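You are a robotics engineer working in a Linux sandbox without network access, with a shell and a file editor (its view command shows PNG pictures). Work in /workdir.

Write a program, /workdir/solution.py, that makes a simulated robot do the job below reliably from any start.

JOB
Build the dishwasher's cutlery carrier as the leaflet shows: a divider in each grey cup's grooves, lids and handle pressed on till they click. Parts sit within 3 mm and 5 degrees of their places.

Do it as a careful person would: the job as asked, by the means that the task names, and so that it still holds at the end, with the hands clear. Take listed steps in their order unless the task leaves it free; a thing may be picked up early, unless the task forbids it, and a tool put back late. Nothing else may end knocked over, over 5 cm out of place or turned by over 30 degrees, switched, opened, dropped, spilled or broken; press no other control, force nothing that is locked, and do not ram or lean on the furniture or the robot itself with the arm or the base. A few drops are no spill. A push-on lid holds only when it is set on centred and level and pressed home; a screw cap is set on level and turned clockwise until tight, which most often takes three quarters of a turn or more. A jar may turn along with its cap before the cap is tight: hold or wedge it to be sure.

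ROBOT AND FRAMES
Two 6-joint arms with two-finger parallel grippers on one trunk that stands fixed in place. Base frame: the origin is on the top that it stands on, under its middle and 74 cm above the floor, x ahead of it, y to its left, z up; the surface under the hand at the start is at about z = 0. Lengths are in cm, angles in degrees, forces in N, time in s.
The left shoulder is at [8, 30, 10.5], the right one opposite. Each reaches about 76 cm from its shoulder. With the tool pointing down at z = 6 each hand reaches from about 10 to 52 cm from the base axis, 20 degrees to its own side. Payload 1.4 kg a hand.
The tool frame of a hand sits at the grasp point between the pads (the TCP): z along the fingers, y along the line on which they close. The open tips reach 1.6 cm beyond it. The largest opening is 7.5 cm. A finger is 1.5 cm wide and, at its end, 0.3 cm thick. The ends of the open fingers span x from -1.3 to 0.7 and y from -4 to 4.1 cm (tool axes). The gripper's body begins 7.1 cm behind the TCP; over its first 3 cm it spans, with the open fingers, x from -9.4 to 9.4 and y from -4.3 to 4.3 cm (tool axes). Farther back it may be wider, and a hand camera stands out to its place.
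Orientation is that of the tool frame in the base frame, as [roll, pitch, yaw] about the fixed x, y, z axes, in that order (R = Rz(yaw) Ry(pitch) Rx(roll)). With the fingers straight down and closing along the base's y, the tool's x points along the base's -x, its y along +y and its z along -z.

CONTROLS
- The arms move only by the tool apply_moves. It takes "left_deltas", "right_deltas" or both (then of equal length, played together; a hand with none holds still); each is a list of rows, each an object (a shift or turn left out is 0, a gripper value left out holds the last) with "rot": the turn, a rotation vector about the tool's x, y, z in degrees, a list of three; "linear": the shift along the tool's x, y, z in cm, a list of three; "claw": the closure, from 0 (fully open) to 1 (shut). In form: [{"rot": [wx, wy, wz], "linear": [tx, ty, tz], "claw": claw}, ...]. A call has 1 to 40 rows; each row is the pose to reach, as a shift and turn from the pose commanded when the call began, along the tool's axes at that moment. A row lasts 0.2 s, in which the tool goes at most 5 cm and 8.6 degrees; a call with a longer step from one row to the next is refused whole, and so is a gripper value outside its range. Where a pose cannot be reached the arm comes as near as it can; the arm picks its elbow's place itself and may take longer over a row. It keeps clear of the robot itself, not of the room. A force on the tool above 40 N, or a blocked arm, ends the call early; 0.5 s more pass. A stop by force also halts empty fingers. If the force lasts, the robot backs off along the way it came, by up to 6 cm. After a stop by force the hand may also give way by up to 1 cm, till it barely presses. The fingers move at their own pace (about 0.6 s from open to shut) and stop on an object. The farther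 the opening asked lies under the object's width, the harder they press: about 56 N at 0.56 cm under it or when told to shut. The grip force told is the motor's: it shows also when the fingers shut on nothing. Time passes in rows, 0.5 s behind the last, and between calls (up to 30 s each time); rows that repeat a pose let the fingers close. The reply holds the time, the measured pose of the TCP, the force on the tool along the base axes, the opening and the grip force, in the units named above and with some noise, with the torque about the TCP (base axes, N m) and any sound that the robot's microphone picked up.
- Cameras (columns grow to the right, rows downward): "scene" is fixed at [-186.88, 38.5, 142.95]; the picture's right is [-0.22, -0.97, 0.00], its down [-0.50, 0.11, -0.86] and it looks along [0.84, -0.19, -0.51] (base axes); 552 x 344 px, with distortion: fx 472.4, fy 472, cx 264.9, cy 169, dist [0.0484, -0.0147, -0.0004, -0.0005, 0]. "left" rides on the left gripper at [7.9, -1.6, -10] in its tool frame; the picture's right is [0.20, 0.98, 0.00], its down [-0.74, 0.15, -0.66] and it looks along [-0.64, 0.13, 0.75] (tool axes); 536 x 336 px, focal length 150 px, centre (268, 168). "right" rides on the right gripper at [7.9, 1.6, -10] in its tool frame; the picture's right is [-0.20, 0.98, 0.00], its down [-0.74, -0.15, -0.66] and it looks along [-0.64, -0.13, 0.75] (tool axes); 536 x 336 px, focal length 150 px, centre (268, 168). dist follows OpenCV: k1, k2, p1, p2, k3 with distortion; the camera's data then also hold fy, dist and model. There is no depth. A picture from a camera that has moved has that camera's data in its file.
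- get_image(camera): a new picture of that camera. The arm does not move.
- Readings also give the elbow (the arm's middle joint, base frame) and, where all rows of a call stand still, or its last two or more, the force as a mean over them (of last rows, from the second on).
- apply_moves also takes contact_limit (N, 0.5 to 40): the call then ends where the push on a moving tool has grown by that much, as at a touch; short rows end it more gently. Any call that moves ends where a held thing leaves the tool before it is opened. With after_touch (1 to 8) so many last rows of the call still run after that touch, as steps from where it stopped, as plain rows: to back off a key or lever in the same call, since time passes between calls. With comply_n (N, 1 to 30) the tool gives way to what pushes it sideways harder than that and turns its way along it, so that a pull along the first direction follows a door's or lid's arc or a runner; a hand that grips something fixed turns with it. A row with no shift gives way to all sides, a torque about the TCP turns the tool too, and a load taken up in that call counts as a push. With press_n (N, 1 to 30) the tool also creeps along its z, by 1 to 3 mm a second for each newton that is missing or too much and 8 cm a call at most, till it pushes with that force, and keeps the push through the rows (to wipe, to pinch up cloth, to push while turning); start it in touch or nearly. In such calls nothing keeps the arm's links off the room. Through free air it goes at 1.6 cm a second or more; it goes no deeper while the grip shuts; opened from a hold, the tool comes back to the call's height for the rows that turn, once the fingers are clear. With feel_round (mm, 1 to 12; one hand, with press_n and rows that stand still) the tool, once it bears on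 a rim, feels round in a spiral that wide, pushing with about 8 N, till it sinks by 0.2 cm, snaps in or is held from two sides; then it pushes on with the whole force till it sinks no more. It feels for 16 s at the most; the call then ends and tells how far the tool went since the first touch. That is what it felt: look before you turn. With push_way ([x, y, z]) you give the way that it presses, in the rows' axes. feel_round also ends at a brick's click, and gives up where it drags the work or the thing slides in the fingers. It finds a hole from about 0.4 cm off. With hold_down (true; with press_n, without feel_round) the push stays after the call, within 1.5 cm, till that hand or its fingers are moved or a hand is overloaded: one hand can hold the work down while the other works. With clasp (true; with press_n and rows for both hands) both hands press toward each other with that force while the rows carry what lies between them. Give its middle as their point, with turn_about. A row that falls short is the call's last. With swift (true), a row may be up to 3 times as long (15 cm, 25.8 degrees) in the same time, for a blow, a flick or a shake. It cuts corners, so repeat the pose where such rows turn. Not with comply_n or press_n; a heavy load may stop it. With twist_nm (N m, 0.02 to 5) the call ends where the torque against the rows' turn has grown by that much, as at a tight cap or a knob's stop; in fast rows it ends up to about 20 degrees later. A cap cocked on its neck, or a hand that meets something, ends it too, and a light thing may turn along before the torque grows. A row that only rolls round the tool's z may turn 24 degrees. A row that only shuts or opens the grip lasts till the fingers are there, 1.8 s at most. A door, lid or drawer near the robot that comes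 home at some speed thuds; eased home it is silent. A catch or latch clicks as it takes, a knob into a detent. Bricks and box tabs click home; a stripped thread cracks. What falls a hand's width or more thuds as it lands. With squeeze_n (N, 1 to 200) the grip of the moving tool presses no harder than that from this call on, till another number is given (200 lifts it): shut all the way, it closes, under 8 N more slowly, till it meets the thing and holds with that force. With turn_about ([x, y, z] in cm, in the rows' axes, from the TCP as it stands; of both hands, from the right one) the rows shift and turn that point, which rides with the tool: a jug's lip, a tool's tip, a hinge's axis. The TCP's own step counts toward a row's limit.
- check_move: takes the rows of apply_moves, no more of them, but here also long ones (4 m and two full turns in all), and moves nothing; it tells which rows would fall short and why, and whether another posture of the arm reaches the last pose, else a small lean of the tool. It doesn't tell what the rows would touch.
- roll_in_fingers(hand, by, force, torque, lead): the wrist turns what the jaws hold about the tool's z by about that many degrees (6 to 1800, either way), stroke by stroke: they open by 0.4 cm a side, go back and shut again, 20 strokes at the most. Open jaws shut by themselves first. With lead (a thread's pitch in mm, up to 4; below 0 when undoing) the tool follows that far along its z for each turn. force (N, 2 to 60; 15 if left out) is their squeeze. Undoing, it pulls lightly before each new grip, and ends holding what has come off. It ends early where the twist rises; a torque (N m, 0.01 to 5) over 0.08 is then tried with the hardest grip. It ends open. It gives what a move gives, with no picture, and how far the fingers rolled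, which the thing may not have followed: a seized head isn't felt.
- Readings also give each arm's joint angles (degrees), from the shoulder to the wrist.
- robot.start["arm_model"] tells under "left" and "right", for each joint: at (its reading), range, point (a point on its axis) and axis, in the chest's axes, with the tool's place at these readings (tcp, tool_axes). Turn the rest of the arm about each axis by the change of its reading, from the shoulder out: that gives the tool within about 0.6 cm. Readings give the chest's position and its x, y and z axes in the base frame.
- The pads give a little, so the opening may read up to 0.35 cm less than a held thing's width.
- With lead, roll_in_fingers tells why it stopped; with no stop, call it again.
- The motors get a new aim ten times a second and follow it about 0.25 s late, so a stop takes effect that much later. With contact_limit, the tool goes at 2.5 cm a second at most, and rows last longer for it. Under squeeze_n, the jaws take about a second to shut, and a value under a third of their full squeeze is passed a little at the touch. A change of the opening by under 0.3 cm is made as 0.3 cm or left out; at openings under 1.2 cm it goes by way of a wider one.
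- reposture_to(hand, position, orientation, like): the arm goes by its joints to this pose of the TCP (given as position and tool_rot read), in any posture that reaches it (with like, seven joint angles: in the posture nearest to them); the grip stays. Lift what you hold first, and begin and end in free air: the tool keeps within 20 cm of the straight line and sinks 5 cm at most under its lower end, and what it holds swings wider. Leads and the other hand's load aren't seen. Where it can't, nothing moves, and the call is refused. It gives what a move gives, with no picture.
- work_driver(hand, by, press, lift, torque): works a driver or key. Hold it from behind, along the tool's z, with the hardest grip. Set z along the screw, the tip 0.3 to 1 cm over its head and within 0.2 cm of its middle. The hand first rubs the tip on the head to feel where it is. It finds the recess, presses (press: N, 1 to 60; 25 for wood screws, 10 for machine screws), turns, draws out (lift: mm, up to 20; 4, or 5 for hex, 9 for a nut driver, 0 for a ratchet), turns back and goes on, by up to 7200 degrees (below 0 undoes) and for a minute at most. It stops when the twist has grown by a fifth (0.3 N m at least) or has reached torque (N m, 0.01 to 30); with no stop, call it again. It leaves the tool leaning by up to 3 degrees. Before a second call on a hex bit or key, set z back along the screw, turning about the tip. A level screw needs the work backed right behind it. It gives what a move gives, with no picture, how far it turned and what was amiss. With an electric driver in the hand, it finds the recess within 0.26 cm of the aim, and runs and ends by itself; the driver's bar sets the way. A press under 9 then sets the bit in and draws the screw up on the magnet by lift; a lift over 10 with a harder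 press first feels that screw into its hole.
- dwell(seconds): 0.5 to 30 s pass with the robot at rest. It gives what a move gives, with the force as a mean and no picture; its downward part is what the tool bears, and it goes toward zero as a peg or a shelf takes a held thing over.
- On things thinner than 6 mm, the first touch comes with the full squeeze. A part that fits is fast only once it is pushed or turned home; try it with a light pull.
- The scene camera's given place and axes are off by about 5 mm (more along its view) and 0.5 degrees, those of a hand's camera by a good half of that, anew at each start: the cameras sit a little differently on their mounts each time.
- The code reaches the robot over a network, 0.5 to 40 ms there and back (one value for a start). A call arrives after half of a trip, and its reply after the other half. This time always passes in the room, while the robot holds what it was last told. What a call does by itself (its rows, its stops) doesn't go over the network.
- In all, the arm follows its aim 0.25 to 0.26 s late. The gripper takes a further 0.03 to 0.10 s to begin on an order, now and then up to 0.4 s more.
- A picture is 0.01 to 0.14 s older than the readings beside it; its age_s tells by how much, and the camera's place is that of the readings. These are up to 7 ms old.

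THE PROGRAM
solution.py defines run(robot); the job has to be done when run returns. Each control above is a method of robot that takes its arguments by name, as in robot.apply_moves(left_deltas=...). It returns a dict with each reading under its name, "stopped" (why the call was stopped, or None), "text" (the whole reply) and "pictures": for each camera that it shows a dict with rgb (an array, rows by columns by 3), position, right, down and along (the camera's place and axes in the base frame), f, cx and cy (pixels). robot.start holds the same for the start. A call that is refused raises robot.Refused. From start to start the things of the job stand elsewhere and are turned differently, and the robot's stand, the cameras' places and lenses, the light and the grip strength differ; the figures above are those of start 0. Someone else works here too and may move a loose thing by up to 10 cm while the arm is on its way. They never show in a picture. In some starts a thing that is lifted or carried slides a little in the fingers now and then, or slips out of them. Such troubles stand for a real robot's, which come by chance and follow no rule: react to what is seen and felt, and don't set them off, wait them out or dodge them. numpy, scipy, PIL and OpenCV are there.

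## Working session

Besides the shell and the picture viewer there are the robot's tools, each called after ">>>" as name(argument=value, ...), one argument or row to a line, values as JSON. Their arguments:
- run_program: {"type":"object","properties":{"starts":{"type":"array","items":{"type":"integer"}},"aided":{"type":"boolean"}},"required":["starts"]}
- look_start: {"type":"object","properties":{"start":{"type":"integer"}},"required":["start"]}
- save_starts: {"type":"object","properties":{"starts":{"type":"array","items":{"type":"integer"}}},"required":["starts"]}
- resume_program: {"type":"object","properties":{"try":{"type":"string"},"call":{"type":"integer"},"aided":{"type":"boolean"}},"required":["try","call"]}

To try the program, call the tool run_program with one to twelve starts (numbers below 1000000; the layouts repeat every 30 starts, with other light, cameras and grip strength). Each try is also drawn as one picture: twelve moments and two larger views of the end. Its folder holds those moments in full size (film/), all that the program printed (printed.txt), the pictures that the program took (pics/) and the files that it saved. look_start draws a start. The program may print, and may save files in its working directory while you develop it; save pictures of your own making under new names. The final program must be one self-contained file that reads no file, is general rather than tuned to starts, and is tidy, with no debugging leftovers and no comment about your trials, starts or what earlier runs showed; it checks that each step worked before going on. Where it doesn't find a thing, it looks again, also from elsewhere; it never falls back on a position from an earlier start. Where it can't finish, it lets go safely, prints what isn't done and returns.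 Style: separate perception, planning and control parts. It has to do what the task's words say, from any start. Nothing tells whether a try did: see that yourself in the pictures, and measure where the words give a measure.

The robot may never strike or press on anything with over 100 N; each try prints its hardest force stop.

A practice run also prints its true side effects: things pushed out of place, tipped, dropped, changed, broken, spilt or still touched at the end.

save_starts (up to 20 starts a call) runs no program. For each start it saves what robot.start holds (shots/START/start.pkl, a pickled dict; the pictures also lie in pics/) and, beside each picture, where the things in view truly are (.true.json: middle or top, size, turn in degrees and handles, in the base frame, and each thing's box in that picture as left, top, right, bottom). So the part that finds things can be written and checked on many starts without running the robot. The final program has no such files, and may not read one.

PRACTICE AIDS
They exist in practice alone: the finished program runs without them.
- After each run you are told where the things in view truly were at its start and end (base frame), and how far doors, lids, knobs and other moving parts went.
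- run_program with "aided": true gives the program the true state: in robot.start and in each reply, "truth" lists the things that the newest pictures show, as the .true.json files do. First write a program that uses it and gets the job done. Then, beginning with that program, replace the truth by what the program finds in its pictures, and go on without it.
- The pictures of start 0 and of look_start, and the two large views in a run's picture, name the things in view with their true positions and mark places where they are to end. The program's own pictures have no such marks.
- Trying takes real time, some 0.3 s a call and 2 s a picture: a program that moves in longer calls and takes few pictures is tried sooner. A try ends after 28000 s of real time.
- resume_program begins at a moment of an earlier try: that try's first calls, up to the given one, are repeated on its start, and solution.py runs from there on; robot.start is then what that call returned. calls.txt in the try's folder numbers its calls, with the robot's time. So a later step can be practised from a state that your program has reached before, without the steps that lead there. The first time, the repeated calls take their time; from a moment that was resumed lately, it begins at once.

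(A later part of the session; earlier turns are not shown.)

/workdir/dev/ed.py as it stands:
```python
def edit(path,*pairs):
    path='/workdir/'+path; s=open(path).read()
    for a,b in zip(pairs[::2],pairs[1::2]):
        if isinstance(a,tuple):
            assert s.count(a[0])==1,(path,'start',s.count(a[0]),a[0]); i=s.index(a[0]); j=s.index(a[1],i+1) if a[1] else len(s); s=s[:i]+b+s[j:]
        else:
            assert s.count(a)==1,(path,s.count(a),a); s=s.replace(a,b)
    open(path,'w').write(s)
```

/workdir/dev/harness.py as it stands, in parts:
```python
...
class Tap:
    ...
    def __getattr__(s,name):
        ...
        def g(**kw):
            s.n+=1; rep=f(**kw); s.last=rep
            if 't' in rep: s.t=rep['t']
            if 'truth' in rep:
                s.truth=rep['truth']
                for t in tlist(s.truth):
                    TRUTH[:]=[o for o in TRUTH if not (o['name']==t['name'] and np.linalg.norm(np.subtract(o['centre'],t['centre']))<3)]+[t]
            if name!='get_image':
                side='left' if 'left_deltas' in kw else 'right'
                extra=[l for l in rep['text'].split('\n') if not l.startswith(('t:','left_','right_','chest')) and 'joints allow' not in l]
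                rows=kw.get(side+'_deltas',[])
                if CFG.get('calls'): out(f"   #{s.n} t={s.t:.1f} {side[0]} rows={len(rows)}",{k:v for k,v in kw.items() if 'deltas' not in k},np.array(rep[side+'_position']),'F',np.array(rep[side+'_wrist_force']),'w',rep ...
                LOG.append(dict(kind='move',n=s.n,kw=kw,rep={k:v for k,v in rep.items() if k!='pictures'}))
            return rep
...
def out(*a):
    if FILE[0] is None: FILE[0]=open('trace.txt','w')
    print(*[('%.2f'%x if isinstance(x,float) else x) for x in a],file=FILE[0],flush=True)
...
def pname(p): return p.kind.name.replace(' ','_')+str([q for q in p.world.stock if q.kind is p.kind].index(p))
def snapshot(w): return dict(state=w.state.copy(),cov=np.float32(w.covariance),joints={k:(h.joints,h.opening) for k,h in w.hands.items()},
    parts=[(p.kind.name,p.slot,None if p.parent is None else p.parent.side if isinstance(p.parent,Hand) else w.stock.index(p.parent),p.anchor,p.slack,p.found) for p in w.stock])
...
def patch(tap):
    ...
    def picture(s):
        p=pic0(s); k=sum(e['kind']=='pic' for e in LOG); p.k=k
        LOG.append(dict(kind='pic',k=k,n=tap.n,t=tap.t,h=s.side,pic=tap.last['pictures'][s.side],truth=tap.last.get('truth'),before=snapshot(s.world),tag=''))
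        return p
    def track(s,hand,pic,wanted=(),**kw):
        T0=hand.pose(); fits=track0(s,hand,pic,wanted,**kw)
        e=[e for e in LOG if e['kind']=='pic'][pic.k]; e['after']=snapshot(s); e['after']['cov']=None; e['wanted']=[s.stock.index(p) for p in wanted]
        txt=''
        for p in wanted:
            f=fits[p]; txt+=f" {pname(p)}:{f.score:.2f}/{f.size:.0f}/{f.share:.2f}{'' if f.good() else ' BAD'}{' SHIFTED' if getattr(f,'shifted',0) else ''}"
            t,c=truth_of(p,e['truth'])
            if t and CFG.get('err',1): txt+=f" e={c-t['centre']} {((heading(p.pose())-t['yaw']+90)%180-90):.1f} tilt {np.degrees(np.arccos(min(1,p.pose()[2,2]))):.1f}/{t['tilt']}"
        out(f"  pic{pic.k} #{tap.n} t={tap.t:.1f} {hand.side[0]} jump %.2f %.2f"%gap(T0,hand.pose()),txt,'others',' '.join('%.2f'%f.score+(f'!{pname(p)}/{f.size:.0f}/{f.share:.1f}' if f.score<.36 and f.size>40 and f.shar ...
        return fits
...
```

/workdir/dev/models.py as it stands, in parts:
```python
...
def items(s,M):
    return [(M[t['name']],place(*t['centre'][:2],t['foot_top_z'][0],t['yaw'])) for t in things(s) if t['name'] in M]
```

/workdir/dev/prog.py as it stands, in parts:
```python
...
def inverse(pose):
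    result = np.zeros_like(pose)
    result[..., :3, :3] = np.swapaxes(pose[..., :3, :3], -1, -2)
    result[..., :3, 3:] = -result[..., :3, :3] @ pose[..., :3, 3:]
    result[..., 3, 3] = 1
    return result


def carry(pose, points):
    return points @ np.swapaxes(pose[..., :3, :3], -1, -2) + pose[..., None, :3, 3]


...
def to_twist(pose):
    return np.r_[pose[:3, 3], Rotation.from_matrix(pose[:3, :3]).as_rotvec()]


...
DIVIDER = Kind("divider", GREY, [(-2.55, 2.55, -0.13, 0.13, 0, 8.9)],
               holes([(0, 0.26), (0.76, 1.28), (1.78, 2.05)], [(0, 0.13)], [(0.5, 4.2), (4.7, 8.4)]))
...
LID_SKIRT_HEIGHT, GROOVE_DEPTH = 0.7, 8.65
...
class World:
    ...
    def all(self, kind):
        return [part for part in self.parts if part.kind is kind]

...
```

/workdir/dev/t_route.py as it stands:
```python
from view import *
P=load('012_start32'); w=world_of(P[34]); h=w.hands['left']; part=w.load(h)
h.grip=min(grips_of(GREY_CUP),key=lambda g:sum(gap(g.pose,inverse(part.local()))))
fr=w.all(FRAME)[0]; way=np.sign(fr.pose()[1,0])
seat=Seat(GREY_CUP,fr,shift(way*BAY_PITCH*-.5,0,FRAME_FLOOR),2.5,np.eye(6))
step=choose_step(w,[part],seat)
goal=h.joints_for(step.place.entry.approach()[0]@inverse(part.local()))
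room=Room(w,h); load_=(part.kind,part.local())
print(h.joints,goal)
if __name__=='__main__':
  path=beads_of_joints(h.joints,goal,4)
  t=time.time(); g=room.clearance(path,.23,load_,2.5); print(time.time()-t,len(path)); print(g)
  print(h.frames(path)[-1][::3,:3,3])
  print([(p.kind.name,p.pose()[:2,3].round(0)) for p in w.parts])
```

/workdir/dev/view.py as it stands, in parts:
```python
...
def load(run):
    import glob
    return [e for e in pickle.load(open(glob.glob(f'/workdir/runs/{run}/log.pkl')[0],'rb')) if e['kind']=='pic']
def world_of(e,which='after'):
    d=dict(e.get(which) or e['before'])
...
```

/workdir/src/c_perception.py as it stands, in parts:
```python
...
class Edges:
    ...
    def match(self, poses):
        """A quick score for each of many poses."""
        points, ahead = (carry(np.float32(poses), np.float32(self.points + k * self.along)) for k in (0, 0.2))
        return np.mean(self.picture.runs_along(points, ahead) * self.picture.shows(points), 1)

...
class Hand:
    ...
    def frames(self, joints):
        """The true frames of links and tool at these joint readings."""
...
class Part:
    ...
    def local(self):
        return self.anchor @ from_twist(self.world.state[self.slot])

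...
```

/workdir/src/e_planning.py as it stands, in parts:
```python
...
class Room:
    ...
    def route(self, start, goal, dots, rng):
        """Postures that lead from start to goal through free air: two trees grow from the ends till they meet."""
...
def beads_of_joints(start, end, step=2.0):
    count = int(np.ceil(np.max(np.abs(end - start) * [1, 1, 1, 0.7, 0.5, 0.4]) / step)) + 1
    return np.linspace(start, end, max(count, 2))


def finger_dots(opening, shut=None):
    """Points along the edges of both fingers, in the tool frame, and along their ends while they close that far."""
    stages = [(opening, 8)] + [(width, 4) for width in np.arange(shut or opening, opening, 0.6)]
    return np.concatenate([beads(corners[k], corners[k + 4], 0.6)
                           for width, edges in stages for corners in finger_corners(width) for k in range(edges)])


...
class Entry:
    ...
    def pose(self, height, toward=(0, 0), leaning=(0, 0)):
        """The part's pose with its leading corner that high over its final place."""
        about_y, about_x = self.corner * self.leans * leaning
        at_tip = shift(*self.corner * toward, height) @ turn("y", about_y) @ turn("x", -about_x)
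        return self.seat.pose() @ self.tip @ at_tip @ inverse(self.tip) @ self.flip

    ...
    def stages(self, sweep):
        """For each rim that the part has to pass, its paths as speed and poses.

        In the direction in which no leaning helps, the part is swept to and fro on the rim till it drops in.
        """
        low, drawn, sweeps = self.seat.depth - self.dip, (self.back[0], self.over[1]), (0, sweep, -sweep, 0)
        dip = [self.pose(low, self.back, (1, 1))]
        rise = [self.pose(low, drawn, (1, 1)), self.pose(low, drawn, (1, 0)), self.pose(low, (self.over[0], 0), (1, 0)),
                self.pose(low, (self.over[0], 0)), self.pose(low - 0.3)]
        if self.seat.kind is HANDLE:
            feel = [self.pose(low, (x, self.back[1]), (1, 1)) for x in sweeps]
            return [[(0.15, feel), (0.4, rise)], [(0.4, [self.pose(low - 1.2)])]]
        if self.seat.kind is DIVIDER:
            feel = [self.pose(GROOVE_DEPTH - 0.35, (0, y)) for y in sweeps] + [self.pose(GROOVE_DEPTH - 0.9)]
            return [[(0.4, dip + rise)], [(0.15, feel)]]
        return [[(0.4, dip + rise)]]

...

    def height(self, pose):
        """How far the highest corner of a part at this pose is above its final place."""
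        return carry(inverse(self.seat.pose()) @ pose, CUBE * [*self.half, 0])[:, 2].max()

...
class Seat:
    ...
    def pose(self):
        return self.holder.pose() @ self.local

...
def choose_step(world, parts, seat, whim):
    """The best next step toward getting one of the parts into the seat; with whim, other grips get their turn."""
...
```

```bash
cd /workdir/dev; python3 - <<'E'
from ed import edit
edit('src/e_planning.py',
('        low, drawn, sweeps =','    def height(self'),'''        def feel(height, toward=(0, 0), leaning=(0, 0)):
            return [self.pose(height, toward + way * sweep * unguided, leaning) for way in (0, 1, -1, 0)]

        low, drawn, unguided = self.seat.depth - self.dip, (self.back[0], self.over[1]), np.equal(self.leans, 0)
        dip = [self.pose(low, self.back, (1, 1))]
        rise = [self.pose(low, drawn, (1, 1)), self.pose(low, drawn, (1, 0)), self.pose(low, (self.over[0], 0), (1, 0)),
                self.pose(low, (self.over[0], 0)), self.pose(low - 0.3)]
        if self.seat.depth > GROOVE_DEPTH:
            return [[(0.4, dip + rise)], [(0.15, feel(GROOVE_DEPTH - 0.35) + [self.pose(GROOVE_DEPTH - 0.9)])]]
        if unguided.any():
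            return [[(0.15, feel(low, self.back, (1, 1))), (0.4, rise)], [(0.4, [self.pose(low - 1.2)])]]
        return [[(0.4, dip + rise)]]

    def reached(self, pose, wanted):
        """Whether a part at this pose is as low as wanted, and not beside the seat."""
        aside = np.abs((inverse(self.seat.pose()) @ pose)[:2, 3])
        return (self.height(pose) < self.height(wanted) + 0.45
                and np.all(aside < (0.7, 0.35 if self.seat.kind is DIVIDER else 0.7)))

''')
edit('dev/harness.py',
"pic=tap.last['pictures'][s.side],","pic={a:b for a,b in tap.last['pictures'][s.side].items() if a!='rgb'},",
"T0=hand.pose(); fits=track0(s,hand,pic,wanted,**kw)","T0=hand.pose(); A0={p:(p.anchor,p.local()) for p in s.stock}; fits=track0(s,hand,pic,wanted,**kw)\n        for p in s.stock:\n            if p.anchor is not A0[p][0]: out('  SLIP',pname(p),to_twist(inverse(A0[p][1])@p.local())*[1,1,1,57,57,57])",
"cov=np.float32(w.covariance)","cov=np.float32(w.covariance)",
"if 'truth' in rep:","if 'truth' in rep and rep['truth']:")
edit('dev/view.py',
"    return [e for e in pickle.load(open(glob.glob(f'/workdir/runs/{run}/log.pkl')[0],'rb')) if e['kind']=='pic']\n",
"""    d=glob.glob(f'/workdir/runs/{run}')[0]
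    P=[e for e in pickle.load(open(d+'/log.pkl','rb')) if e['kind']=='pic']
    F=sorted(glob.glob(d+'/pics/*.png'),key=lambda f:int(os.path.basename(f).split('_')[0]))[-len(P):]
    class Lazy(dict):
        def __missing__(s,k): return cv2.imread(s['file'])[...,::-1].copy()
    for e,f in zip(P,F): e['pic']=Lazy(e['pic'],file=f)
    return P
""")
edit('dev/t_route.py',"  path=beads_of_joints(h.joints,goal,4)","  dots=np.concatenate([finger_dots(.23),carry(part.local(),part.kind.dots)])\n  for k in range(4):\n    t=time.time(); c=room.route(h.joints,goal,dots,w.rng); print(np.array(c),time.time()-t, h.frames(np.array(c))[-1][:,:3,3])\n  sys.exit()","step=choose_step(w,[part],seat)","step=choose_step(w,[part],seat,0)")
E
python3 build.py; python3 t_route.py | head -40; python3 t_plan.py "range(0,30,2)" > o1.txt 2>&1 & cd /workdir/dev; python3 t_plan.py "range(1,30,2)" > o2.txt 2>&1; wait; cat o1.txt o2.txt | sort -n | cut -c1-250
```

```text
[126.15 -12.62 114.36  75.89 110.52  95.04] [ 75.76  45.96  34.08  77.94  86.55 -18.13]
[[126.15 -12.62 114.36  75.89 110.52  95.04]
 [119.51 -22.29 101.73  67.75  98.98  46.22]
 [ 98.84 -27.93 106.25  75.21  91.89  38.47]
 [ 84.27 -10.31  77.16  84.   116.79  40.69]
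 [ 79.29  32.07  40.36  68.7   93.55  -3.94]
 [ 75.76  45.96  34.08  77.94  86.55 -18.13]] 1.4292216300964355 [[ -3.97  11.34  11.92]
 [ -5.38   8.92  21.61]
 [  2.03  11.81  20.21]
 [ 14.03   5.98  28.55]
 [ 16.59 -16.76  22.93]
 [ 18.59 -16.17  13.94]]
[[126.15 -12.62 114.36  75.89 110.52  95.04]
 [121.06 -17.79  89.97  73.73  98.6   76.7 ]
 [114.51 -25.4   57.08  77.56  93.6   52.66]
 [ 87.54 -35.25  65.89  80.68 101.1   36.77]
 [ 79.23  24.18  56.67  62.07  93.47 -16.21]
 [ 75.76  45.96  34.08  77.94  86.55 -18.13]] 2.1065399646759033 [[ -3.97  11.34  11.92]
 [ -8.43   7.42  26.12]
 [ -3.69  12.63  45.48]
 [  8.    15.49  42.04]
 [ 17.13 -14.4   21.21]
 [ 18.59 -16.17  13.94]]
[[126.15 -12.62 114.36  75.89 110.52  95.04]
 [115.4  -39.05  81.87  78.33 104.78  64.4 ]
 [ 80.   -22.86  62.17  78.78  82.84   7.34]
 [ 77.62  33.57  41.26  71.39  87.73 -10.08]
 [ 75.76  45.96  34.08  77.94  86.55 -18.13]] 1.6602206230163574 [[ -3.97  11.34  11.92]
 [  0.14  14.44  36.63]
 [  7.63   9.22  40.5 ]
 [ 16.63 -15.91  20.77]
 [ 18.59 -16.17  13.94]]
[[126.15 -12.62 114.36  75.89 110.52  95.04]
 [116.25 -16.    91.46  79.3   86.3   30.62]
 [ 97.83 -26.43  98.27  75.84  97.54   3.16]
 [100.87 -18.94  51.06  72.64 119.8   54.55]
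 [ 82.97  -3.39  45.12  66.51  97.6   -9.21]
 [ 75.76  45.96  34.08  77.94  86.55 -18.13]] 1.7729167938232422 [[ -3.97  11.34  11.92]
 [ -5.85  11.17  23.24]
 [  6.14  10.56  23.71]
 0  l-17/1.6  r-17/1.8  r-30/3.3  l-36/3.3  r-17/2.0  r-17/2.1  r-17/2.5  r-17/2.0  r-17/2.2  r-17/2.5  l-30/2.6  r-30/3.0  3s
 1  r-17/1.6  l-17/1.3  l-17/1.8  (l>16,8) r-24/1.6  r-17/2.4  r-17/2.9  (l>16,10) [r2 21,-12,177>22,-8,66] r-10/3.4  r-17/2.2  l-17/2.5  l-24/2.8  l-30/3.3  r-30/2.4  8s
 2  l-17/1.9  l-30/2.5  (l>16,6) r-17/1.4  (l>16,10) r-17/1.4  r-24/2.1  r-17/2.1  r-17/2.7  r-17/2.2  r-17/2.3  r-17/2.6  l-36/3.3  r-30/3.4  5s
 3  r-17/1.6  r-17/2.8  l-36/4.1  (l>22,10) r-17/3.0  r-17/2.1  r-17/2.4  [r2 18,-16,86>22,-10,86] r-17/2.5  r-17/2.1  r-17/2.2  (r>36,-22) r-17/2.0  l-30/2.7  r-30/2.9  7s
 4  l-17/1.8  l-17/2.3  r-30/2.7  l-30/2.1  r-24/2.1  r-24/2.2  r-17/2.5  l-17/1.7  l-17/1.9  r-17/2.3  l-24/2.1  r-30/3.2  3s
 5  l-17/1.5  r-17/1.8  l-24/2.8  r-36/4.0  r-17/1.9  r-17/2.0  r-17/2.4  r-17/2.0  r-17/2.2  r-17/2.5  l-30/2.9  r-30/2.7  3s
 6  l-17/1.5  r-17/1.8  l-30/3.2  r-24/3.8  r-17/2.1  r-17/2.2  r-17/3.4  r-17/2.2  r-17/2.4  r-17/2.8  l-36/2.9  r-30/3.6  3s
 7  l-17/1.6  r-17/2.7  (l>20,4) r-10/1.9  r-10/2.7  r-17/2.6  [l2 21,-20,92>22,-10,86] r-17/2.5  r-24/3.2  r-17/2.0  r-17/2.3  r-17/2.5  l-30/2.8  r-36/4.1  6s
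 8  r-17/1.6  r-17/2.3  r-10/2.6  (l>22,2) r-10/2.0  r-17/2.6  [r2 22,-22,87>22,-10,86] r-17/2.3  r-17/2.7  r-17/2.1  r-17/2.2  r-17/2.5  l-30/2.8  r-30/3.2  6s
 9  r-17/1.7  l-24/2.8  r-30/3.1  (l>16,4) r-10/1.9  r-17/2.6  r-24/3.4  [r2 21,-15,90>22,-10,86] r-10/4.1  r-17/2.0  r-17/2.2  r-17/4.0  r-17/3.2  r-30/3.1  6s
10  r-10/2.0  r-10/2.9  (r>22,2) r-17/1.2  r-17/1.7  [r2 23,-32,85>22,-10,86] r-17/2.3  r-17/2.4  r-17/2.6  r-17/2.2  r-17/2.3  r-17/2.5  r-17/3.2  r-43/4.8  6s
11  l-17/1.7  l-17/2.1  (l>16,8) r-17/1.6  r-30/3.8  r-24/2.3  r-17/2.4  r-17/2.7  r-17/2.0  r-17/2.1  r-17/2.3  r-17/2.7  r-30/2.7  4s
12  r-17/1.4  r-17/1.7  r-17/1.8  r-17/1.4  [r2 29,-30,89>22,-10,86] r-24/2.4  r-17/2.4  r-17/2.8  r-17/2.2  r-17/2.3  r-17/2.5  r-17/2.7  r-36/3.8  5s
13  l-17/1.8  l-24/1.9  l-17/3.4  l-30/2.2  r-24/2.3  r-24/2.3  r-17/2.5  l-17/1.7  r-17/2.1  r-17/2.6  l-24/1.7  r-30/2.9  3s
14  l-17/1.3  l-17/2.4  r-24/3.7  (l>22,10) r-17/2.0  r-17/1.8  r-17/1.8  r-17/2.1  r-17/2.1  r-17/2.1  r-17/2.3  r-17/2.8  r-30/2.6  4s
15  r-17/1.6  r-17/2.3  l-36/3.8  r-30/2.7  r-17/2.2  r-17/2.4  [r1 26,-15,90>22,-10,86] r-17/2.3  r-17/1.9  r-17/2.2  r-17/3.8  r-24/3.6  r-30/2.9  5s
16  l-17/1.5  r-24/2.6  r-24/2.7  l-36/4.7  r-17/1.9  r-17/2.1  r-10/4.2  l-17/1.7  l-17/1.9  r-17/2.4  l-24/2.1  r-30/2.9  3s
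17  l-17/1.5  r-24/2.2  r-36/3.6  (l>28,6) r-17/1.3  r-17/2.3  r-17/3.0  [r2 23,-14,100>22,-10,86] r-17/4.3  l-17/2.1  r-17/2.3  r-17/2.5  l-30/2.8  r-30/2.8  6s
18  l-17/1.4  l-17/1.8  r-17/2.2  l-24/3.0  r-30/2.9  r-24/2.8  r-17/2.9  l-17/2.2  l-17/2.4  l-30/2.7  l-24/2.6  r-30/3.0  3s
19  r-17/1.9  r-30/3.1  (l>16,-4) r-17/1.5  r-17/1.6  r-17/2.4  (l>34,14) [r2 24,-23,82>22,-10,86] r-17/2.2  r-17/2.7  r-17/2.1  r-17/2.3  r-17/2.6  l-30/2.2  r-30/3.3  9s
20  r-17/1.5  l-17/2.5  r-50/4.7  l-36/3.3  r-17/1.7  r-17/1.8  r-10/3.8  r-17/1.9  r-10/4.9  (l>22,14) l-17/2.0  l-24/2.6  r-30/2.5  4s
21  r-17/1.6  r-17/2.5  (l>30,0) r-17/1.1  r-24/2.4  r-24/4.1  [r2 26,-22,100>22,-10,86] r-17/2.3  r-17/2.6  r-17/2.2  r-17/2.3  l-24/2.5  l-30/2.2  r-30/3.3  6s
22  r-17/1.5  r-17/1.7  r-24/5.0  r-17/1.3  [r2 23,-31,81>22,-10,76] r-17/2.2  r-17/2.2  r-17/2.6  r-17/2.0  r-17/2.2  r-17/2.4  r-17/2.8  r-36/3.2  5s
23  l-17/1.5  l-17/2.1  r-30/3.2  l-30/3.5  r-24/2.4  r-24/2.5  r-17/3.4  l-17/1.8  l-24/2.3  r-17/2.6  l-24/2.3  r-30/3.1  3s
24  r-17/1.2  r-17/1.3  r-0/3.4   r-17/2.2  [r2 26,-30,90>22,-10,86] r-17/2.3  r-17/2.3  r-17/2.7  r-17/2.1  r-17/2.3  r-17/2.5  l-30/2.7  r-50/6.6  6s
25  r-17/1.8  r-10/2.4  (l>16,2) r-17/1.3  r-24/2.6  r-17/2.7  [r2 26,-20,90>22,-10,86] r-17/2.5  r-17/3.0  r-17/2.1  r-17/2.2  r-17/2.5  l-30/2.7  r-30/3.4  6s
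26  r-17/1.5  r-17/1.6  (r>22,2) r-17/1.2  r-17/1.5  [r2 24,-29,97>22,-10,86] r-17/2.2  r-17/2.3  r-17/2.8  r-17/2.0  r-17/2.3  r-17/2.5  r-17/3.1  r-36/3.6  6s
27  r-17/1.3  r-30/3.1  (l>18,4) r-17/1.5  r-17/2.3  r-17/2.4  [l2 22,-20,95>22,-10,86] r-17/2.4  r-17/3.6  r-17/2.0  r-17/2.2  r-17/2.4  r-17/3.3  r-30/3.3  5s
28  r-17/1.7  r-17/2.5  (r>16,2) r-17/1.0  r-17/1.5  r-17/2.6  [r2 24,-20,98>22,-10,86] r-17/2.2  r-17/2.7  r-17/2.2  r-17/2.3  r-17/2.5  l-30/2.8  r-30/3.4  6s
29  l-17/1.4  r-17/1.5  (l>20,6) r-17/1.1  r-24/2.4  r-17/2.5  [r2 23,-19,101>22,-10,86] r-17/2.3  r-17/3.6  r-17/1.6  r-17/1.9  r-17/2.4  l-30/2.8  r-30/3.1  6s
```

>>> run_program(
  starts=[32,33,40,44,37,50,54,49],
  aided=true,
)

```text
start 32: the program ran to its end; ended at 407 s after 224 calls; force stops 0; side effects: none; picture: runs/013_start32/film.png
truly, at the start (base frame, cm): carrier frame middle [25.1, -11.6, 1.8], turned 88.0 degrees; cutlery cup middle [31.4, 11.9, 5.0], turned -85.0 degrees; divider middle [26.7, -33.1, 5.7], turned 1.0 degrees; cutlery cup middle [55.8, 16.7, 5.0], turned 177.0 degrees; divider middle [34.5, -32.9, 5.7], turned 1.0 degrees; cutlery cup middle [-0.5, 14.8, 5.0], turned 150.0 degrees; divider middle [42.3, -32.7, 5.7], turned 1.0 degrees; small-parts cup middle [33.0, 21.3, 5.0], turned -73.0 degrees; slotted lid middle [39.5, -24.0, 1.3], turned -94.0 degrees; slotted lid middle [41.6, -6.2, 1.3], turned -89.0 degrees; slotted lid middle [37.7, -14.6, 1.3], turned -80.0 degrees; mesh lid middle [40.1, 2.9, 1.3], turned -94.0 degrees; carrier handle middle [29.4, -44.6, 10.1], turned -2.0 degrees; hot handle middle [38.9, 34.0, 1.3], turned -70.0 degrees; divider stand middle [34.5, -32.9, 1.5], turned 1.0 degrees; bell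 cover middle [29.9, 35.0, 1.4], turned -90.0 degrees
truly, at the end (base frame, cm): carrier frame middle [23.8, -10.8, 1.8], turned 85.0 degrees; cutlery cup middle [24.7, -1.5, 5.4], turned -95.0 degrees; divider middle [23.5, -13.8, 5.2], turned 84.0 degrees; cutlery cup middle [24.1, -7.6, 5.4], turned 84.0 degrees; divider middle [24.1, -7.6, 5.2], turned 84.0 degrees; cutlery cup middle [23.5, -13.8, 5.4], turned 84.0 degrees; divider middle [24.7, -1.5, 5.2], turned 84.0 degrees; small-parts cup middle [22.9, -20.0, 5.4], turned -96.0 degrees; slotted lid middle [39.5, -24.0, 1.3], turned -94.0 degrees; slotted lid middle [24.7, -1.5, 11.1], turned -95.0 degrees; slotted lid middle [37.7, -14.6, 1.3], turned -80.0 degrees; mesh lid middle [40.1, 2.9, 1.3], turned -94.0 degrees; carrier handle middle [29.4, -44.6, 10.1], turned -2.0 degrees; bonnet nut middle [22.4, 35.0, 0.8], turned -90.0 degrees; bell cover middle [29.9, 35.0, 1.4], turned -90.0 degrees; bonnet nut middle [22.4, 43.5, 0.8], turned -90.0 degrees
Setback: no way to seat a slotted lid
Setback: no way to seat a slotted lid
Setback: no way to seat a slotted lid
Setback: no way to seat a slotted lid
Setback: no way to seat a slotted lid
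Setback: no way to seat a slotted lid
Setback: no way to seat a slotted lid
Setback: no way to seat a slotted lid
Setback: no way to seat a slotted lid
Setback: no way to seat a slotted lid
Not in place: mesh lid, slotted lid, slotted lid, handle
calls 224 sim 407.4 real 725 cpu 117

start 33: the program ran to its end; ended at 873 s after 548 calls; force stops 0; side effects: none; picture: runs/013_start33/film.png
truly, at the start (base frame, cm): carrier frame middle [18.5, -15.5, 1.8], turned -94.0 degrees; cutlery cup middle [22.8, 9.2, 5.0], turned 58.0 degrees; divider middle [30.4, -35.3, 5.7], turned 0.0 degrees; cutlery cup middle [55.4, 22.9, 5.0], turned 37.0 degrees; divider middle [38.2, -35.3, 5.7], turned 0.0 degrees; cutlery cup middle [6.8, 14.3, 5.0], turned 126.0 degrees; divider middle [46.0, -35.3, 5.7], turned 0.0 degrees; small-parts cup middle [38.0, 14.1, 5.0], turned -83.0 degrees; slotted lid middle [42.6, -21.0, 1.3], turned -100.0 degrees; slotted lid middle [36.9, -8.8, 1.3], turned -90.0 degrees; slotted lid middle [31.6, -18.6, 1.3], turned 172.0 degrees; mesh lid middle [40.8, 4.3, 1.3], turned -72.0 degrees; carrier handle middle [35.3, -44.2, 10.1], turned 1.0 degrees; hot handle middle [38.9, 34.0, 1.3], turned -70.0 degrees; divider stand middle [38.2, -35.3, 1.5], turned 0.0 degrees; bell cover middle [29.9, 35.0, 1.4], turned -90.0 degrees
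truly, at the end (base frame, cm): carrier frame middle [22.9, -9.1, 1.8], turned -91.0 degrees; cutlery cup middle [23.1, 0.2, 5.4], turned 89.0 degrees; divider middle [23.1, 0.2, 5.2], turned 89.0 degrees; cutlery cup middle [22.9, -12.1, 5.4], turned -91.0 degrees; divider middle [22.9, -5.9, 5.2], turned 89.0 degrees; cutlery cup middle [22.9, -6.0, 5.4], turned 89.0 degrees; small-parts cup middle [22.8, -18.4, 5.4], turned -91.0 degrees; slotted lid middle [22.9, -6.0, 11.1], turned -91.0 degrees; slotted lid middle [23.1, 0.2, 11.1], turned -91.0 degrees; slotted lid middle [22.9, -12.1, 11.1], turned 89.0 degrees; mesh lid middle [22.8, -18.4, 11.1], turned -91.0 degrees; carrier handle middle [22.9, -9.1, 9.3], turned 89.0 degrees; bonnet nut middle [22.4, 35.0, 0.8], turned -90.0 degrees; bonnet nut middle [22.4, 43.5, 0.8], turned -90.0 degrees; bell cover middle [29.9, 35.0, 1.4], turned -90.0 degrees; bell cover middle [29.9, 43.5, 1.4], turned -90.0 degrees
Setback: the mesh lid does not go in
Setback: the frame is not where it was
Setback: the mesh lid does not go in
Setback: the handle does not go in
The carrier is built.
calls 548 sim 872.5 real 1619 cpu 130

start 40: the program ran to its end; ended at 588 s after 347 calls; force stops 0; side effects: none; picture: runs/013_start40/film.png
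truly, at the start (base frame, cm): carrier frame middle [23.2, -31.9, 1.8], turned -95.0 degrees; cutlery cup middle [8.3, -15.8, 5.0], turned 85.0 degrees; divider middle [25.9, -53.5, 5.7], turned 3.0 degrees; cutlery cup middle [54.3, 0.3, 5.0], turned 135.0 degrees; divider middle [33.7, -53.2, 5.7], turned 3.0 degrees; cutlery cup middle [15.3, -1.9, 5.0], turned 85.0 degrees; divider middle [41.5, -52.8, 5.7], turned 3.0 degrees; small-parts cup middle [31.8, -9.8, 5.0], turned -109.0 degrees; slotted lid middle [41.6, -44.1, 1.3], turned -102.0 degrees; slotted lid middle [37.4, -25.5, 1.3], turned -81.0 degrees; slotted lid middle [43.0, -35.1, 1.3], turned -93.0 degrees; mesh lid middle [45.9, -16.6, 1.3], turned -88.0 degrees; carrier handle middle [33.5, -65.2, 10.1], turned 4.0 degrees; cold handle middle [38.9, 24.0, 1.3], turned -35.0 degrees; bell cover middle [29.9, 23.5, 1.4], turned -90.0 degrees; dome nut middle [46.4, 19.0, 1.1], turned -90.0 degrees
truly, at the end (base frame, cm): carrier frame middle [22.4, -10.7, 1.8], turned -94.0 degrees; cutlery cup middle [22.6, -7.7, 5.4], turned -94.0 degrees; cutlery cup middle [22.2, -13.8, 5.4], turned 86.0 degrees; cutlery cup middle [23.0, -1.4, 5.4], turned 86.0 degrees; small-parts cup middle [21.8, -20.0, 5.4], turned -94.0 degrees; slotted lid middle [22.6, -7.7, 11.1], turned 86.0 degrees; slotted lid middle [23.0, -1.4, 11.1], turned -94.0 degrees; slotted lid middle [22.2, -13.8, 11.1], turned 86.0 degrees; mesh lid middle [21.8, -20.0, 11.1], turned -94.0 degrees; carrier handle middle [22.4, -10.7, 9.3], turned 86.0 degrees; faucet base middle [35.4, 46.0, 6.3], turned -90.0 degrees; bonnet nut middle [22.4, 23.5, 0.8], turned -90.0 degrees; bell cover middle [29.9, 23.5, 1.4], turned -90.0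 degrees; divider stand middle [33.7, -53.1, 1.5], turned 2.0 degrees; cold handle middle [38.9, 24.0, 1.3], turned -35.0 degrees; bonnet nut middle [22.4, 15.0, 0.8], turned -90.0 degrees
The carrier is built.
calls 347 sim 588.0 real 1019 cpu 95

start 44: the program ran to its end; ended at 571 s after 342 calls; force stops 0; side effects: none; picture: runs/013_start44/film.png
truly, at the start (base frame, cm): carrier frame middle [22.9, -12.8, 1.8], turned 62.0 degrees; cutlery cup middle [27.7, 15.8, 5.0], turned 173.0 degrees; divider middle [28.5, -34.7, 5.7], turned 2.0 degrees; cutlery cup middle [40.7, 22.4, 5.0], turned -87.0 degrees; divider middle [36.3, -34.4, 5.7], turned 2.0 degrees; cutlery cup middle [15.4, 20.5, 5.0], turned -166.0 degrees; divider middle [44.1, -34.1, 5.7], turned 2.0 degrees; small-parts cup middle [42.4, 12.6, 5.0], turned 110.0 degrees; slotted lid middle [41.6, -24.4, 1.3], turned -82.0 degrees; slotted lid middle [43.2, -6.2, 1.3], turned -86.0 degrees; slotted lid middle [42.5, -15.6, 1.3], turned -85.0 degrees; mesh lid middle [41.1, 1.6, 1.3], turned -89.0 degrees; carrier handle middle [33.3, -45.1, 10.1], turned 3.0 degrees; divider stand middle [36.3, -34.4, 1.5], turned 2.0 degrees; hot handle middle [38.9, 34.0, 1.3], turned -70.0 degrees; bell cover middle [29.9, 35.0, 1.4], turned -90.0 degrees
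truly, at the end (base frame, cm): carrier frame middle [22.9, -13.0, 1.8], turned 62.0 degrees; cutlery cup middle [27.3, -4.8, 5.4], turned -118.0 degrees; divider middle [27.3, -4.8, 5.2], turned 62.0 degrees; small-parts cup middle [18.6, -21.2, 5.4], turned 62.0 degrees; slotted lid middle [27.3, -4.8, 11.1], turned -118.0 degrees; carrier handle middle [22.9, -13.0, 9.3], turned 62.0 degrees; bell cover middle [29.9, 35.0, 1.4], turned -90.0 degrees; handle stand middle [33.3, -45.1, 1.7], turned 3.0 degrees; hot handle middle [38.9, 34.0, 1.3], turned -70.0 degrees; divider stand middle [36.3, -34.3, 1.5], turned 3.0 degrees; filter housing middle [25.4, -62.0, 6.0], turned -90.0 degrees; filter housing middle [15.4, -62.0, 6.0], turned -90.0 degrees; filter housing middle [35.4, -62.0, 6.0], turned -90.0 degrees; faucet base middle [35.4, 66.0, 6.3], turned -90.0 degrees
The carrier is built.
calls 342 sim 571.2 real 1024 cpu 94

start 37: the program ran to its end; ended at 629 s after 353 calls; force stops 0; side effects: none; picture: runs/013_start37/film.png
truly, at the start (base frame, cm): carrier frame middle [20.8, -20.3, 1.8], turned -88.0 degrees; cutlery cup middle [28.0, 11.8, 5.0], turned -165.0 degrees; divider middle [21.6, -43.5, 5.7], turned 0.0 degrees; cutlery cup middle [43.1, 12.0, 5.0], turned 135.0 degrees; divider middle [29.4, -43.5, 5.7], turned 0.0 degrees; cutlery cup middle [15.4, 8.6, 5.0], turned -52.0 degrees; divider middle [37.2, -43.5, 5.7], turned 0.0 degrees; small-parts cup middle [34.7, 0.9, 5.0], turned -91.0 degrees; slotted lid middle [36.9, -34.9, 1.3], turned -95.0 degrees; slotted lid middle [37.3, -16.0, 1.3], turned -98.0 degrees; slotted lid middle [39.1, -26.1, 1.3], turned -89.0 degrees; mesh lid middle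 [34.1, -7.5, 1.3], turned 91.0 degrees; carrier handle middle [28.1, -52.7, 10.1], turned 7.0 degrees; dome nut middle [41.4, 29.0, 1.1], turned -90.0 degrees; filter housing middle [20.4, -72.0, 6.0], turned -90.0 degrees; cold handle middle [33.9, 34.0, 1.3], turned -35.0 degrees
truly, at the end (base frame, cm): carrier frame middle [22.0, -10.0, 1.8], turned -94.0 degrees; cutlery cup middle [21.7, -13.0, 5.4], turned -94.0 degrees; cutlery cup middle [22.2, -7.0, 5.5], turned 86.0 degrees; cutlery cup middle [22.6, -1.0, 5.6], turned -94.0 degrees; divider middle [21.7, -13.0, 5.2], turned 85.0 degrees; small-parts cup middle [21.2, -19.3, 5.4], turned -94.0 degrees; slotted lid middle [21.7, -13.0, 11.1], turned 86.0 degrees; slotted lid middle [22.5, -1.4, 11.3], turned -94.0 degrees; slotted lid middle [22.1, -7.2, 11.2], turned -95.0 degrees; mesh lid middle [21.2, -19.3, 11.1], turned 86.0 degrees; carrier handle middle [18.7, -11.5, 10.3], turned 85.0 degrees; bell cover middle [24.9, 33.5, 1.4], turned -90.0 degrees; bonnet nut middle [17.4, 33.5, 0.8], turned -90.0 degrees; divider stand middle [29.4, -43.4, 1.5], turned 0.0 degrees; cold handle middle [33.9, 34.0, 1.3], turned -35.0 degrees; bell cover middle [24.9, 25.0, 1.4], turned -90.0 degrees
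Setback: the handle does not go in
Setback: no free way for the right arm
Setback: no free way for the right arm
Setback: no free way for the right arm
Setback: no free way for the right arm
Setback: no free way for the right arm
Setback: no free way for the right arm
Setback: no free way for the right arm
Setback: no free way for the right arm
Setback: no free way for the right arm
Not in place: handle
calls 353 sim 628.8 real 1177 cpu 139

start 50: the program ran to its end; ended at 624 s after 370 calls; force stops 0; side effects: none; picture: runs/013_start50/film.png
truly, at the start (base frame, cm): carrier frame middle [16.0, -8.4, 1.8], turned 85.0 degrees; cutlery cup middle [20.9, 13.6, 5.0], turned -103.0 degrees; divider middle [22.0, -29.7, 5.7], turned 3.0 degrees; cutlery cup middle [41.1, 25.1, 5.0], turned -85.0 degrees; divider middle [29.8, -29.2, 5.7], turned 3.0 degrees; cutlery cup middle [19.5, 28.6, 5.0], turned 92.0 degrees; divider middle [37.6, -28.8, 5.7], turned 3.0 degrees; small-parts cup middle [46.3, 11.1, 5.0], turned 175.0 degrees; slotted lid middle [30.7, -17.7, 1.3], turned -153.0 degrees; slotted lid middle [26.9, 2.8, 1.3], turned 4.0 degrees; slotted lid middle [42.6, -13.9, 1.3], turned 77.0 degrees; mesh lid middle [39.8, -1.9, 1.3], turned -101.0 degrees; carrier handle middle [39.9, -43.0, 10.1], turned -4.0 degrees; hot handle middle [38.9, 34.0, 1.3], turned -70.0 degrees; divider stand middle [29.8, -29.2, 1.5], turned 3.0 degrees; bell cover middle [29.9, 35.0, 1.4], turned -90.0 degrees
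truly, at the end (base frame, cm): carrier frame middle [21.3, -9.9, 1.8], turned 65.0 degrees; cutlery cup middle [25.2, -1.4, 5.4], turned -114.0 degrees; cutlery cup middle [22.6, -7.1, 5.4], turned -115.0 degrees; divider middle [22.7, -7.1, 5.2], turned 66.0 degrees; cutlery cup middle [20.0, -12.7, 5.4], turned 65.0 degrees; divider middle [25.2, -1.4, 5.2], turned 65.0 degrees; small-parts cup middle [17.4, -18.4, 5.4], turned 65.0 degrees; slotted lid middle [20.0, -12.7, 11.1], turned -115.0 degrees; slotted lid middle [22.6, -7.1, 11.1], turned 65.0 degrees; slotted lid middle [25.2, -1.4, 11.1], turned 66.0 degrees; mesh lid middle [17.4, -18.4, 11.1], turned -115.0 degrees; carrier handle middle [21.3, -9.9, 9.3], turned 66.0 degrees; bonnet nut middle [22.4, 35.0, 0.8], turned -90.0 degrees; bell cover middle [29.9, 43.5, 1.4], turned -90.0 degrees; divider stand middle [29.8, -29.2, 1.5], turned 3.0 degrees; hot handle middle [38.9, 34.0, 1.3], turned -70.0 degrees
Setback: the slotted lid is not where it was
The carrier is built.
calls 370 sim 623.5 real 1034 cpu 98

start 54: the program ran to its end; ended at 636 s after 345 calls; force stops 0; side effects: none; picture: runs/013_start54/film.png
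truly, at the start (base frame, cm): carrier frame middle [25.9, -30.0, 1.8], turned -90.0 degrees; cutlery cup middle [4.3, -15.8, 5.0], turned 108.0 degrees; cutlery cup middle [25.7, 2.8, 5.0], turned 127.0 degrees; divider middle [31.2, -53.1, 5.7], turned 2.0 degrees; cutlery cup middle [14.8, -14.2, 5.0], turned 177.0 degrees; divider middle [39.0, -52.9, 5.7], turned 2.0 degrees; small-parts cup middle [13.5, 7.6, 5.0], turned 72.0 degrees; slotted lid middle [40.2, -43.6, 1.3], turned -90.0 degrees; slotted lid middle [41.3, -27.6, 1.3], turned -91.0 degrees; slotted lid middle [40.7, -35.9, 1.3], turned -90.0 degrees; mesh lid middle [40.7, -14.1, 1.3], turned -82.0 degrees; carrier handle middle [23.3, -63.8, 10.1], turned 4.0 degrees; cold handle middle [38.9, 24.0, 1.3], turned -35.0 degrees; bell cover middle [29.9, 23.5, 1.4], turned -90.0 degrees; dome nut middle [46.4, 19.0, 1.1], turned -90.0 degrees; hot handle middle [38.9, 14.0, 1.3], turned -70.0 degrees
truly, at the end (base frame, cm): carrier frame middle [23.5, -10.1, 1.8], turned -95.0 degrees; cutlery cup middle [23.1, -13.2, 5.4], turned -95.0 degrees; cutlery cup middle [24.2, -0.9, 5.4], turned 85.0 degrees; cutlery cup middle [23.8, -7.1, 5.4], turned 85.0 degrees; small-parts cup middle [22.6, -19.4, 5.4], turned -95.0 degrees; slotted lid middle [24.2, -0.9, 11.1], turned 85.0 degrees; slotted lid middle [23.8, -7.1, 11.1], turned -95.0 degrees; slotted lid middle [23.1, -13.2, 11.1], turned 85.0 degrees; mesh lid middle [22.6, -19.4, 11.1], turned -95.0 degrees; carrier handle middle [21.3, -9.9, 11.6], turned 85.0 degrees; faucet base middle [35.4, 46.0, 6.3], turned -90.0 degrees; bonnet nut middle [22.4, 23.5, 0.8], turned -90.0 degrees; bell cover middle [29.9, 23.5, 1.4], turned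 -90.0 degrees; divider stand middle [31.1, -52.9, 1.5], turned 1.0 degrees; bonnet nut middle [22.4, 15.0, 0.8], turned -90.0 degrees; bell cover middle [29.9, 15.0, 1.4], turned -90.0 degrees
Setback: the handle does not go in
Setback: no free way for the right arm
Setback: no free way for the right arm
Setback: no free way for the right arm
Setback: no free way for the right arm
Setback: no free way for the right arm
Setback: no free way for the right arm
Setback: no free way for the right arm
Setback: no free way for the right arm
Setback: no free way for the right arm
Not in place: handle
calls 345 sim 635.9 real 1118 cpu 139

start 49: the program ran to its end; ended at 671 s after 410 calls; force stops 0; side effects: none; picture: runs/013_start49/film.png
truly, at the start (base frame, cm): carrier frame middle [24.2, -23.2, 1.8], turned -98.0 degrees; cutlery cup middle [49.8, 8.3, 5.0], turned 0.0 degrees; divider middle [21.8, -44.3, 5.7], turned 0.0 degrees; cutlery cup middle [39.3, 12.3, 5.0], turned -106.0 degrees; divider middle [29.6, -44.3, 5.7], turned 0.0 degrees; cutlery cup middle [17.0, 15.2, 5.0], turned 20.0 degrees; divider middle [37.4, -44.3, 5.7], turned 0.0 degrees; small-parts cup middle [42.6, -4.2, 5.0], turned -68.0 degrees; slotted lid middle [38.5, -35.7, 1.3], turned 84.0 degrees; slotted lid middle [39.6, -17.4, 1.3], turned -96.0 degrees; slotted lid middle [43.8, -26.2, 1.3], turned -82.0 degrees; mesh lid middle [26.7, 3.0, 1.3], turned 98.0 degrees; carrier handle middle [28.0, -54.2, 10.1], turned -7.0 degrees; cold handle middle [38.9, 34.0, 1.3], turned -35.0 degrees; hot handle middle [38.9, 24.0, 1.3], turned -70.0 degrees; dome nut middle [46.4, 29.0, 1.1], turned -90.0 degrees
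truly, at the end (base frame, cm): carrier frame middle [22.3, -11.0, 1.8], turned -96.0 degrees; cutlery cup middle [23.3, -1.7, 5.4], turned -96.0 degrees; divider middle [23.2, -1.6, 5.2], turned 84.0 degrees; small-parts cup middle [21.4, -20.2, 5.4], turned -96.0 degrees; slotted lid middle [22.6, -7.9, 11.1], turned 84.0 degrees; slotted lid middle [23.3, -1.7, 11.1], turned -96.0 degrees; slotted lid middle [22.1, -14.0, 11.1], turned -96.0 degrees; mesh lid middle [21.4, -20.2, 11.1], turned 84.0 degrees; carrier handle middle [22.3, -11.0, 9.3], turned 84.0 degrees; bonnet nut middle [22.4, 33.5, 0.8], turned -90.0 degrees; bell cover middle [29.9, 33.5, 1.4], turned -90.0 degrees; divider stand middle [29.6, -44.3, 1.5], turned 0.0 degrees; bonnet nut middle [22.4, 25.0, 0.8], turned -90.0 degrees; bell cover middle [29.9, 25.0, 1.4], turned -90.0 degrees; cold handle middle [38.9, 34.0, 1.3], turned -35.0 degrees; handle stand middle [28.0, -54.2, 1.7], turned -7.0 degrees
The carrier is built.
calls 410 sim 671.5 real 1141 cpu 103
```

```bash
cd /workdir; cat > dev/summ.py <<'E'
import sys,glob,re
for d in sorted(glob.glob(f'/workdir/runs/{sys.argv[1]}*')):
    s=''
    for l in open(d+'/trace.txt'):
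        m=re.match(r'\[([\d.]+) #(\d+)\] (.*)',l)
        if l.startswith('  SLIP'): s+='S' if len(sys.argv)<3 else '\n'+l.rstrip()
        elif l.startswith('  find') and 'False' in l: s+=' NF:'+l.split()[1]
        elif l.startswith('Traceback'): s+=' CRASH'
        elif m:
            t=m[3]
            if ' cost ' in t: w=t.split(' cost ')[0].split(); s+=' '+''.join(x[0] for x in w[:-1]).replace('gc','c')+w[-1][0].upper()
            elif t.startswith('haul'): s+=' haul'
            elif t.startswith('push'): s+=' PUSH'
            elif t.startswith('attempt'): s+='x'
            elif t.startswith('SETBACK'): s+=f'!({m[1][:-2]})'
    print(d.split('/')[-1],s)
E
python3 dev/summ.py 013; grep -v "^   #" runs/013_start32/trace.txt | tail -22 | head -13 | cut -c1-230
```

```text
013_start32  cL cL cL cLx dR dR dR slR haul!(375)!(375)!(375)!(375)!(375)!(375)!(375)!(375)!(375)!(375)
013_start33  cR cR cL cL cR dR dR haul dR slR slR slR mlLSxxSxSSx!(544) mlL!(553) mlL mlLSxxSSxx!(666) mlL haul hRxxxx!(800) hRx
013_start37  cL cL cR cR dR haul dR dR slR slR slR mlL hRxxxx!(585) hR!(589) hR!(589) hR!(589) hR!(589) hR!(589) hR!(589) hR!(589) hR!(589) hR!(589) hR
013_start40  cR cR cR cR cR haul dR dR dR slR slR slR mlR hRSx
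013_start44  cL cL cL cL dR dR dRxx slR slR slR mlL hR
013_start49  cRxx cR cL cR cR dR mlL haul dR dR slR slR slR mlLx hRx
013_start50  cR cL cRS cL dR dR slL!(315) haul dR slR slR slR slR mlR hR
013_start54  cR cR cR cR haul dR dR dR slR slR slR mlL hRSxxSxx!(592) hR!(596) hR!(596) hR!(596) hR!(596) hR!(596) hR!(596) hR!(596) hR!(596) hR!(596) hR
  pic73 #198 t=333.6 r jump 0.07 0.07  slotted_lid0:0.68/377/0.72 e=[-1.05  0.47 -0.04] 0.5 tilt 0.8/0 others 0.61 0.80 0.73 0.73 0.74
  pic74 #200 t=336.6 r jump 0.06 0.18  slotted_lid0:0.69/376/0.72 e=[-1.01  0.35 -0.06] 1.1 tilt 8.2/8 grey_cup0:0.72/233/0.33 e=[-1.05  0.31  0.01] 1.3 tilt 0.1/0 others 0.61 0.00 0.62 0.65
  pic75 #202 t=338.3 r jump 0.04 0.02  slotted_lid0:0.68/375/0.72 e=[-1.04  0.34 -0.11] 0.6 tilt 8.2/8 grey_cup0:0.73/170/0.27 e=[-1.05  0.31  0.01] 1.3 tilt 0.1/0 others 0.61 0.00 0.00 0.65
  pic76 #205 t=343.7 r jump 0.08 0.14  slotted_lid0:0.70/354/0.72 e=[-1.08  0.34 -0.14] 0.5 tilt 0.1/0 grey_cup0:0.92/35/0.11 e=[-1.05  0.31  0.01] 0.3 tilt 0.1/0 others 0.60 0.00 0.63 0.00
[343.7 #205] level -0.00 0.05 [ 0.02  0.03  0.04 -0.04 -0.    0.25]
[353.8 #210] lowered 0.03
  pic77 #213 t=356.8 r jump 0.10 0.19  slotted_lid0:0.70/351/1.00 e=[-1.04  0.33 -0.11] 0.3 tilt 0.1/0 others 0.60 0.94 0.00 0.52 0.00
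[356.8 #213] haul green cup right 1.56 [ 21.41 -19.26]
  pic78 #215 t=364.3 r jump 0.12 0.24  green_cup0:0.66/307/0.89 e=[-0.86  0.33 -0.01] 0.0 tilt 0.0/0 others 0.64 0.69 0.68 0.59 0.59
  pic79 #217 t=366.2 r jump 0.04 0.21  green_cup0:0.67/328/0.88 e=[-0.86  0.33 -0.  ] 0.0 tilt 0.1/0 others 0.65 0.71 0.66 0.58 0.63
[369.9 #219] width 0.23
  pic80 #223 t=375.1 r jump 0.06 0.33  green_cup0:0.65/298/0.88 e=[-0.91  0.31 -0.  ] 1.2 tilt 0.0/0 frame0:0.68/137/0.16 e=[-1.09  0.37 -0.  ] 0.3 tilt 0.0/0 others 0.71 0.70 0.71 0.89
[375.1 #223] SETBACK Setback('no way to seat a slotted lid')
```

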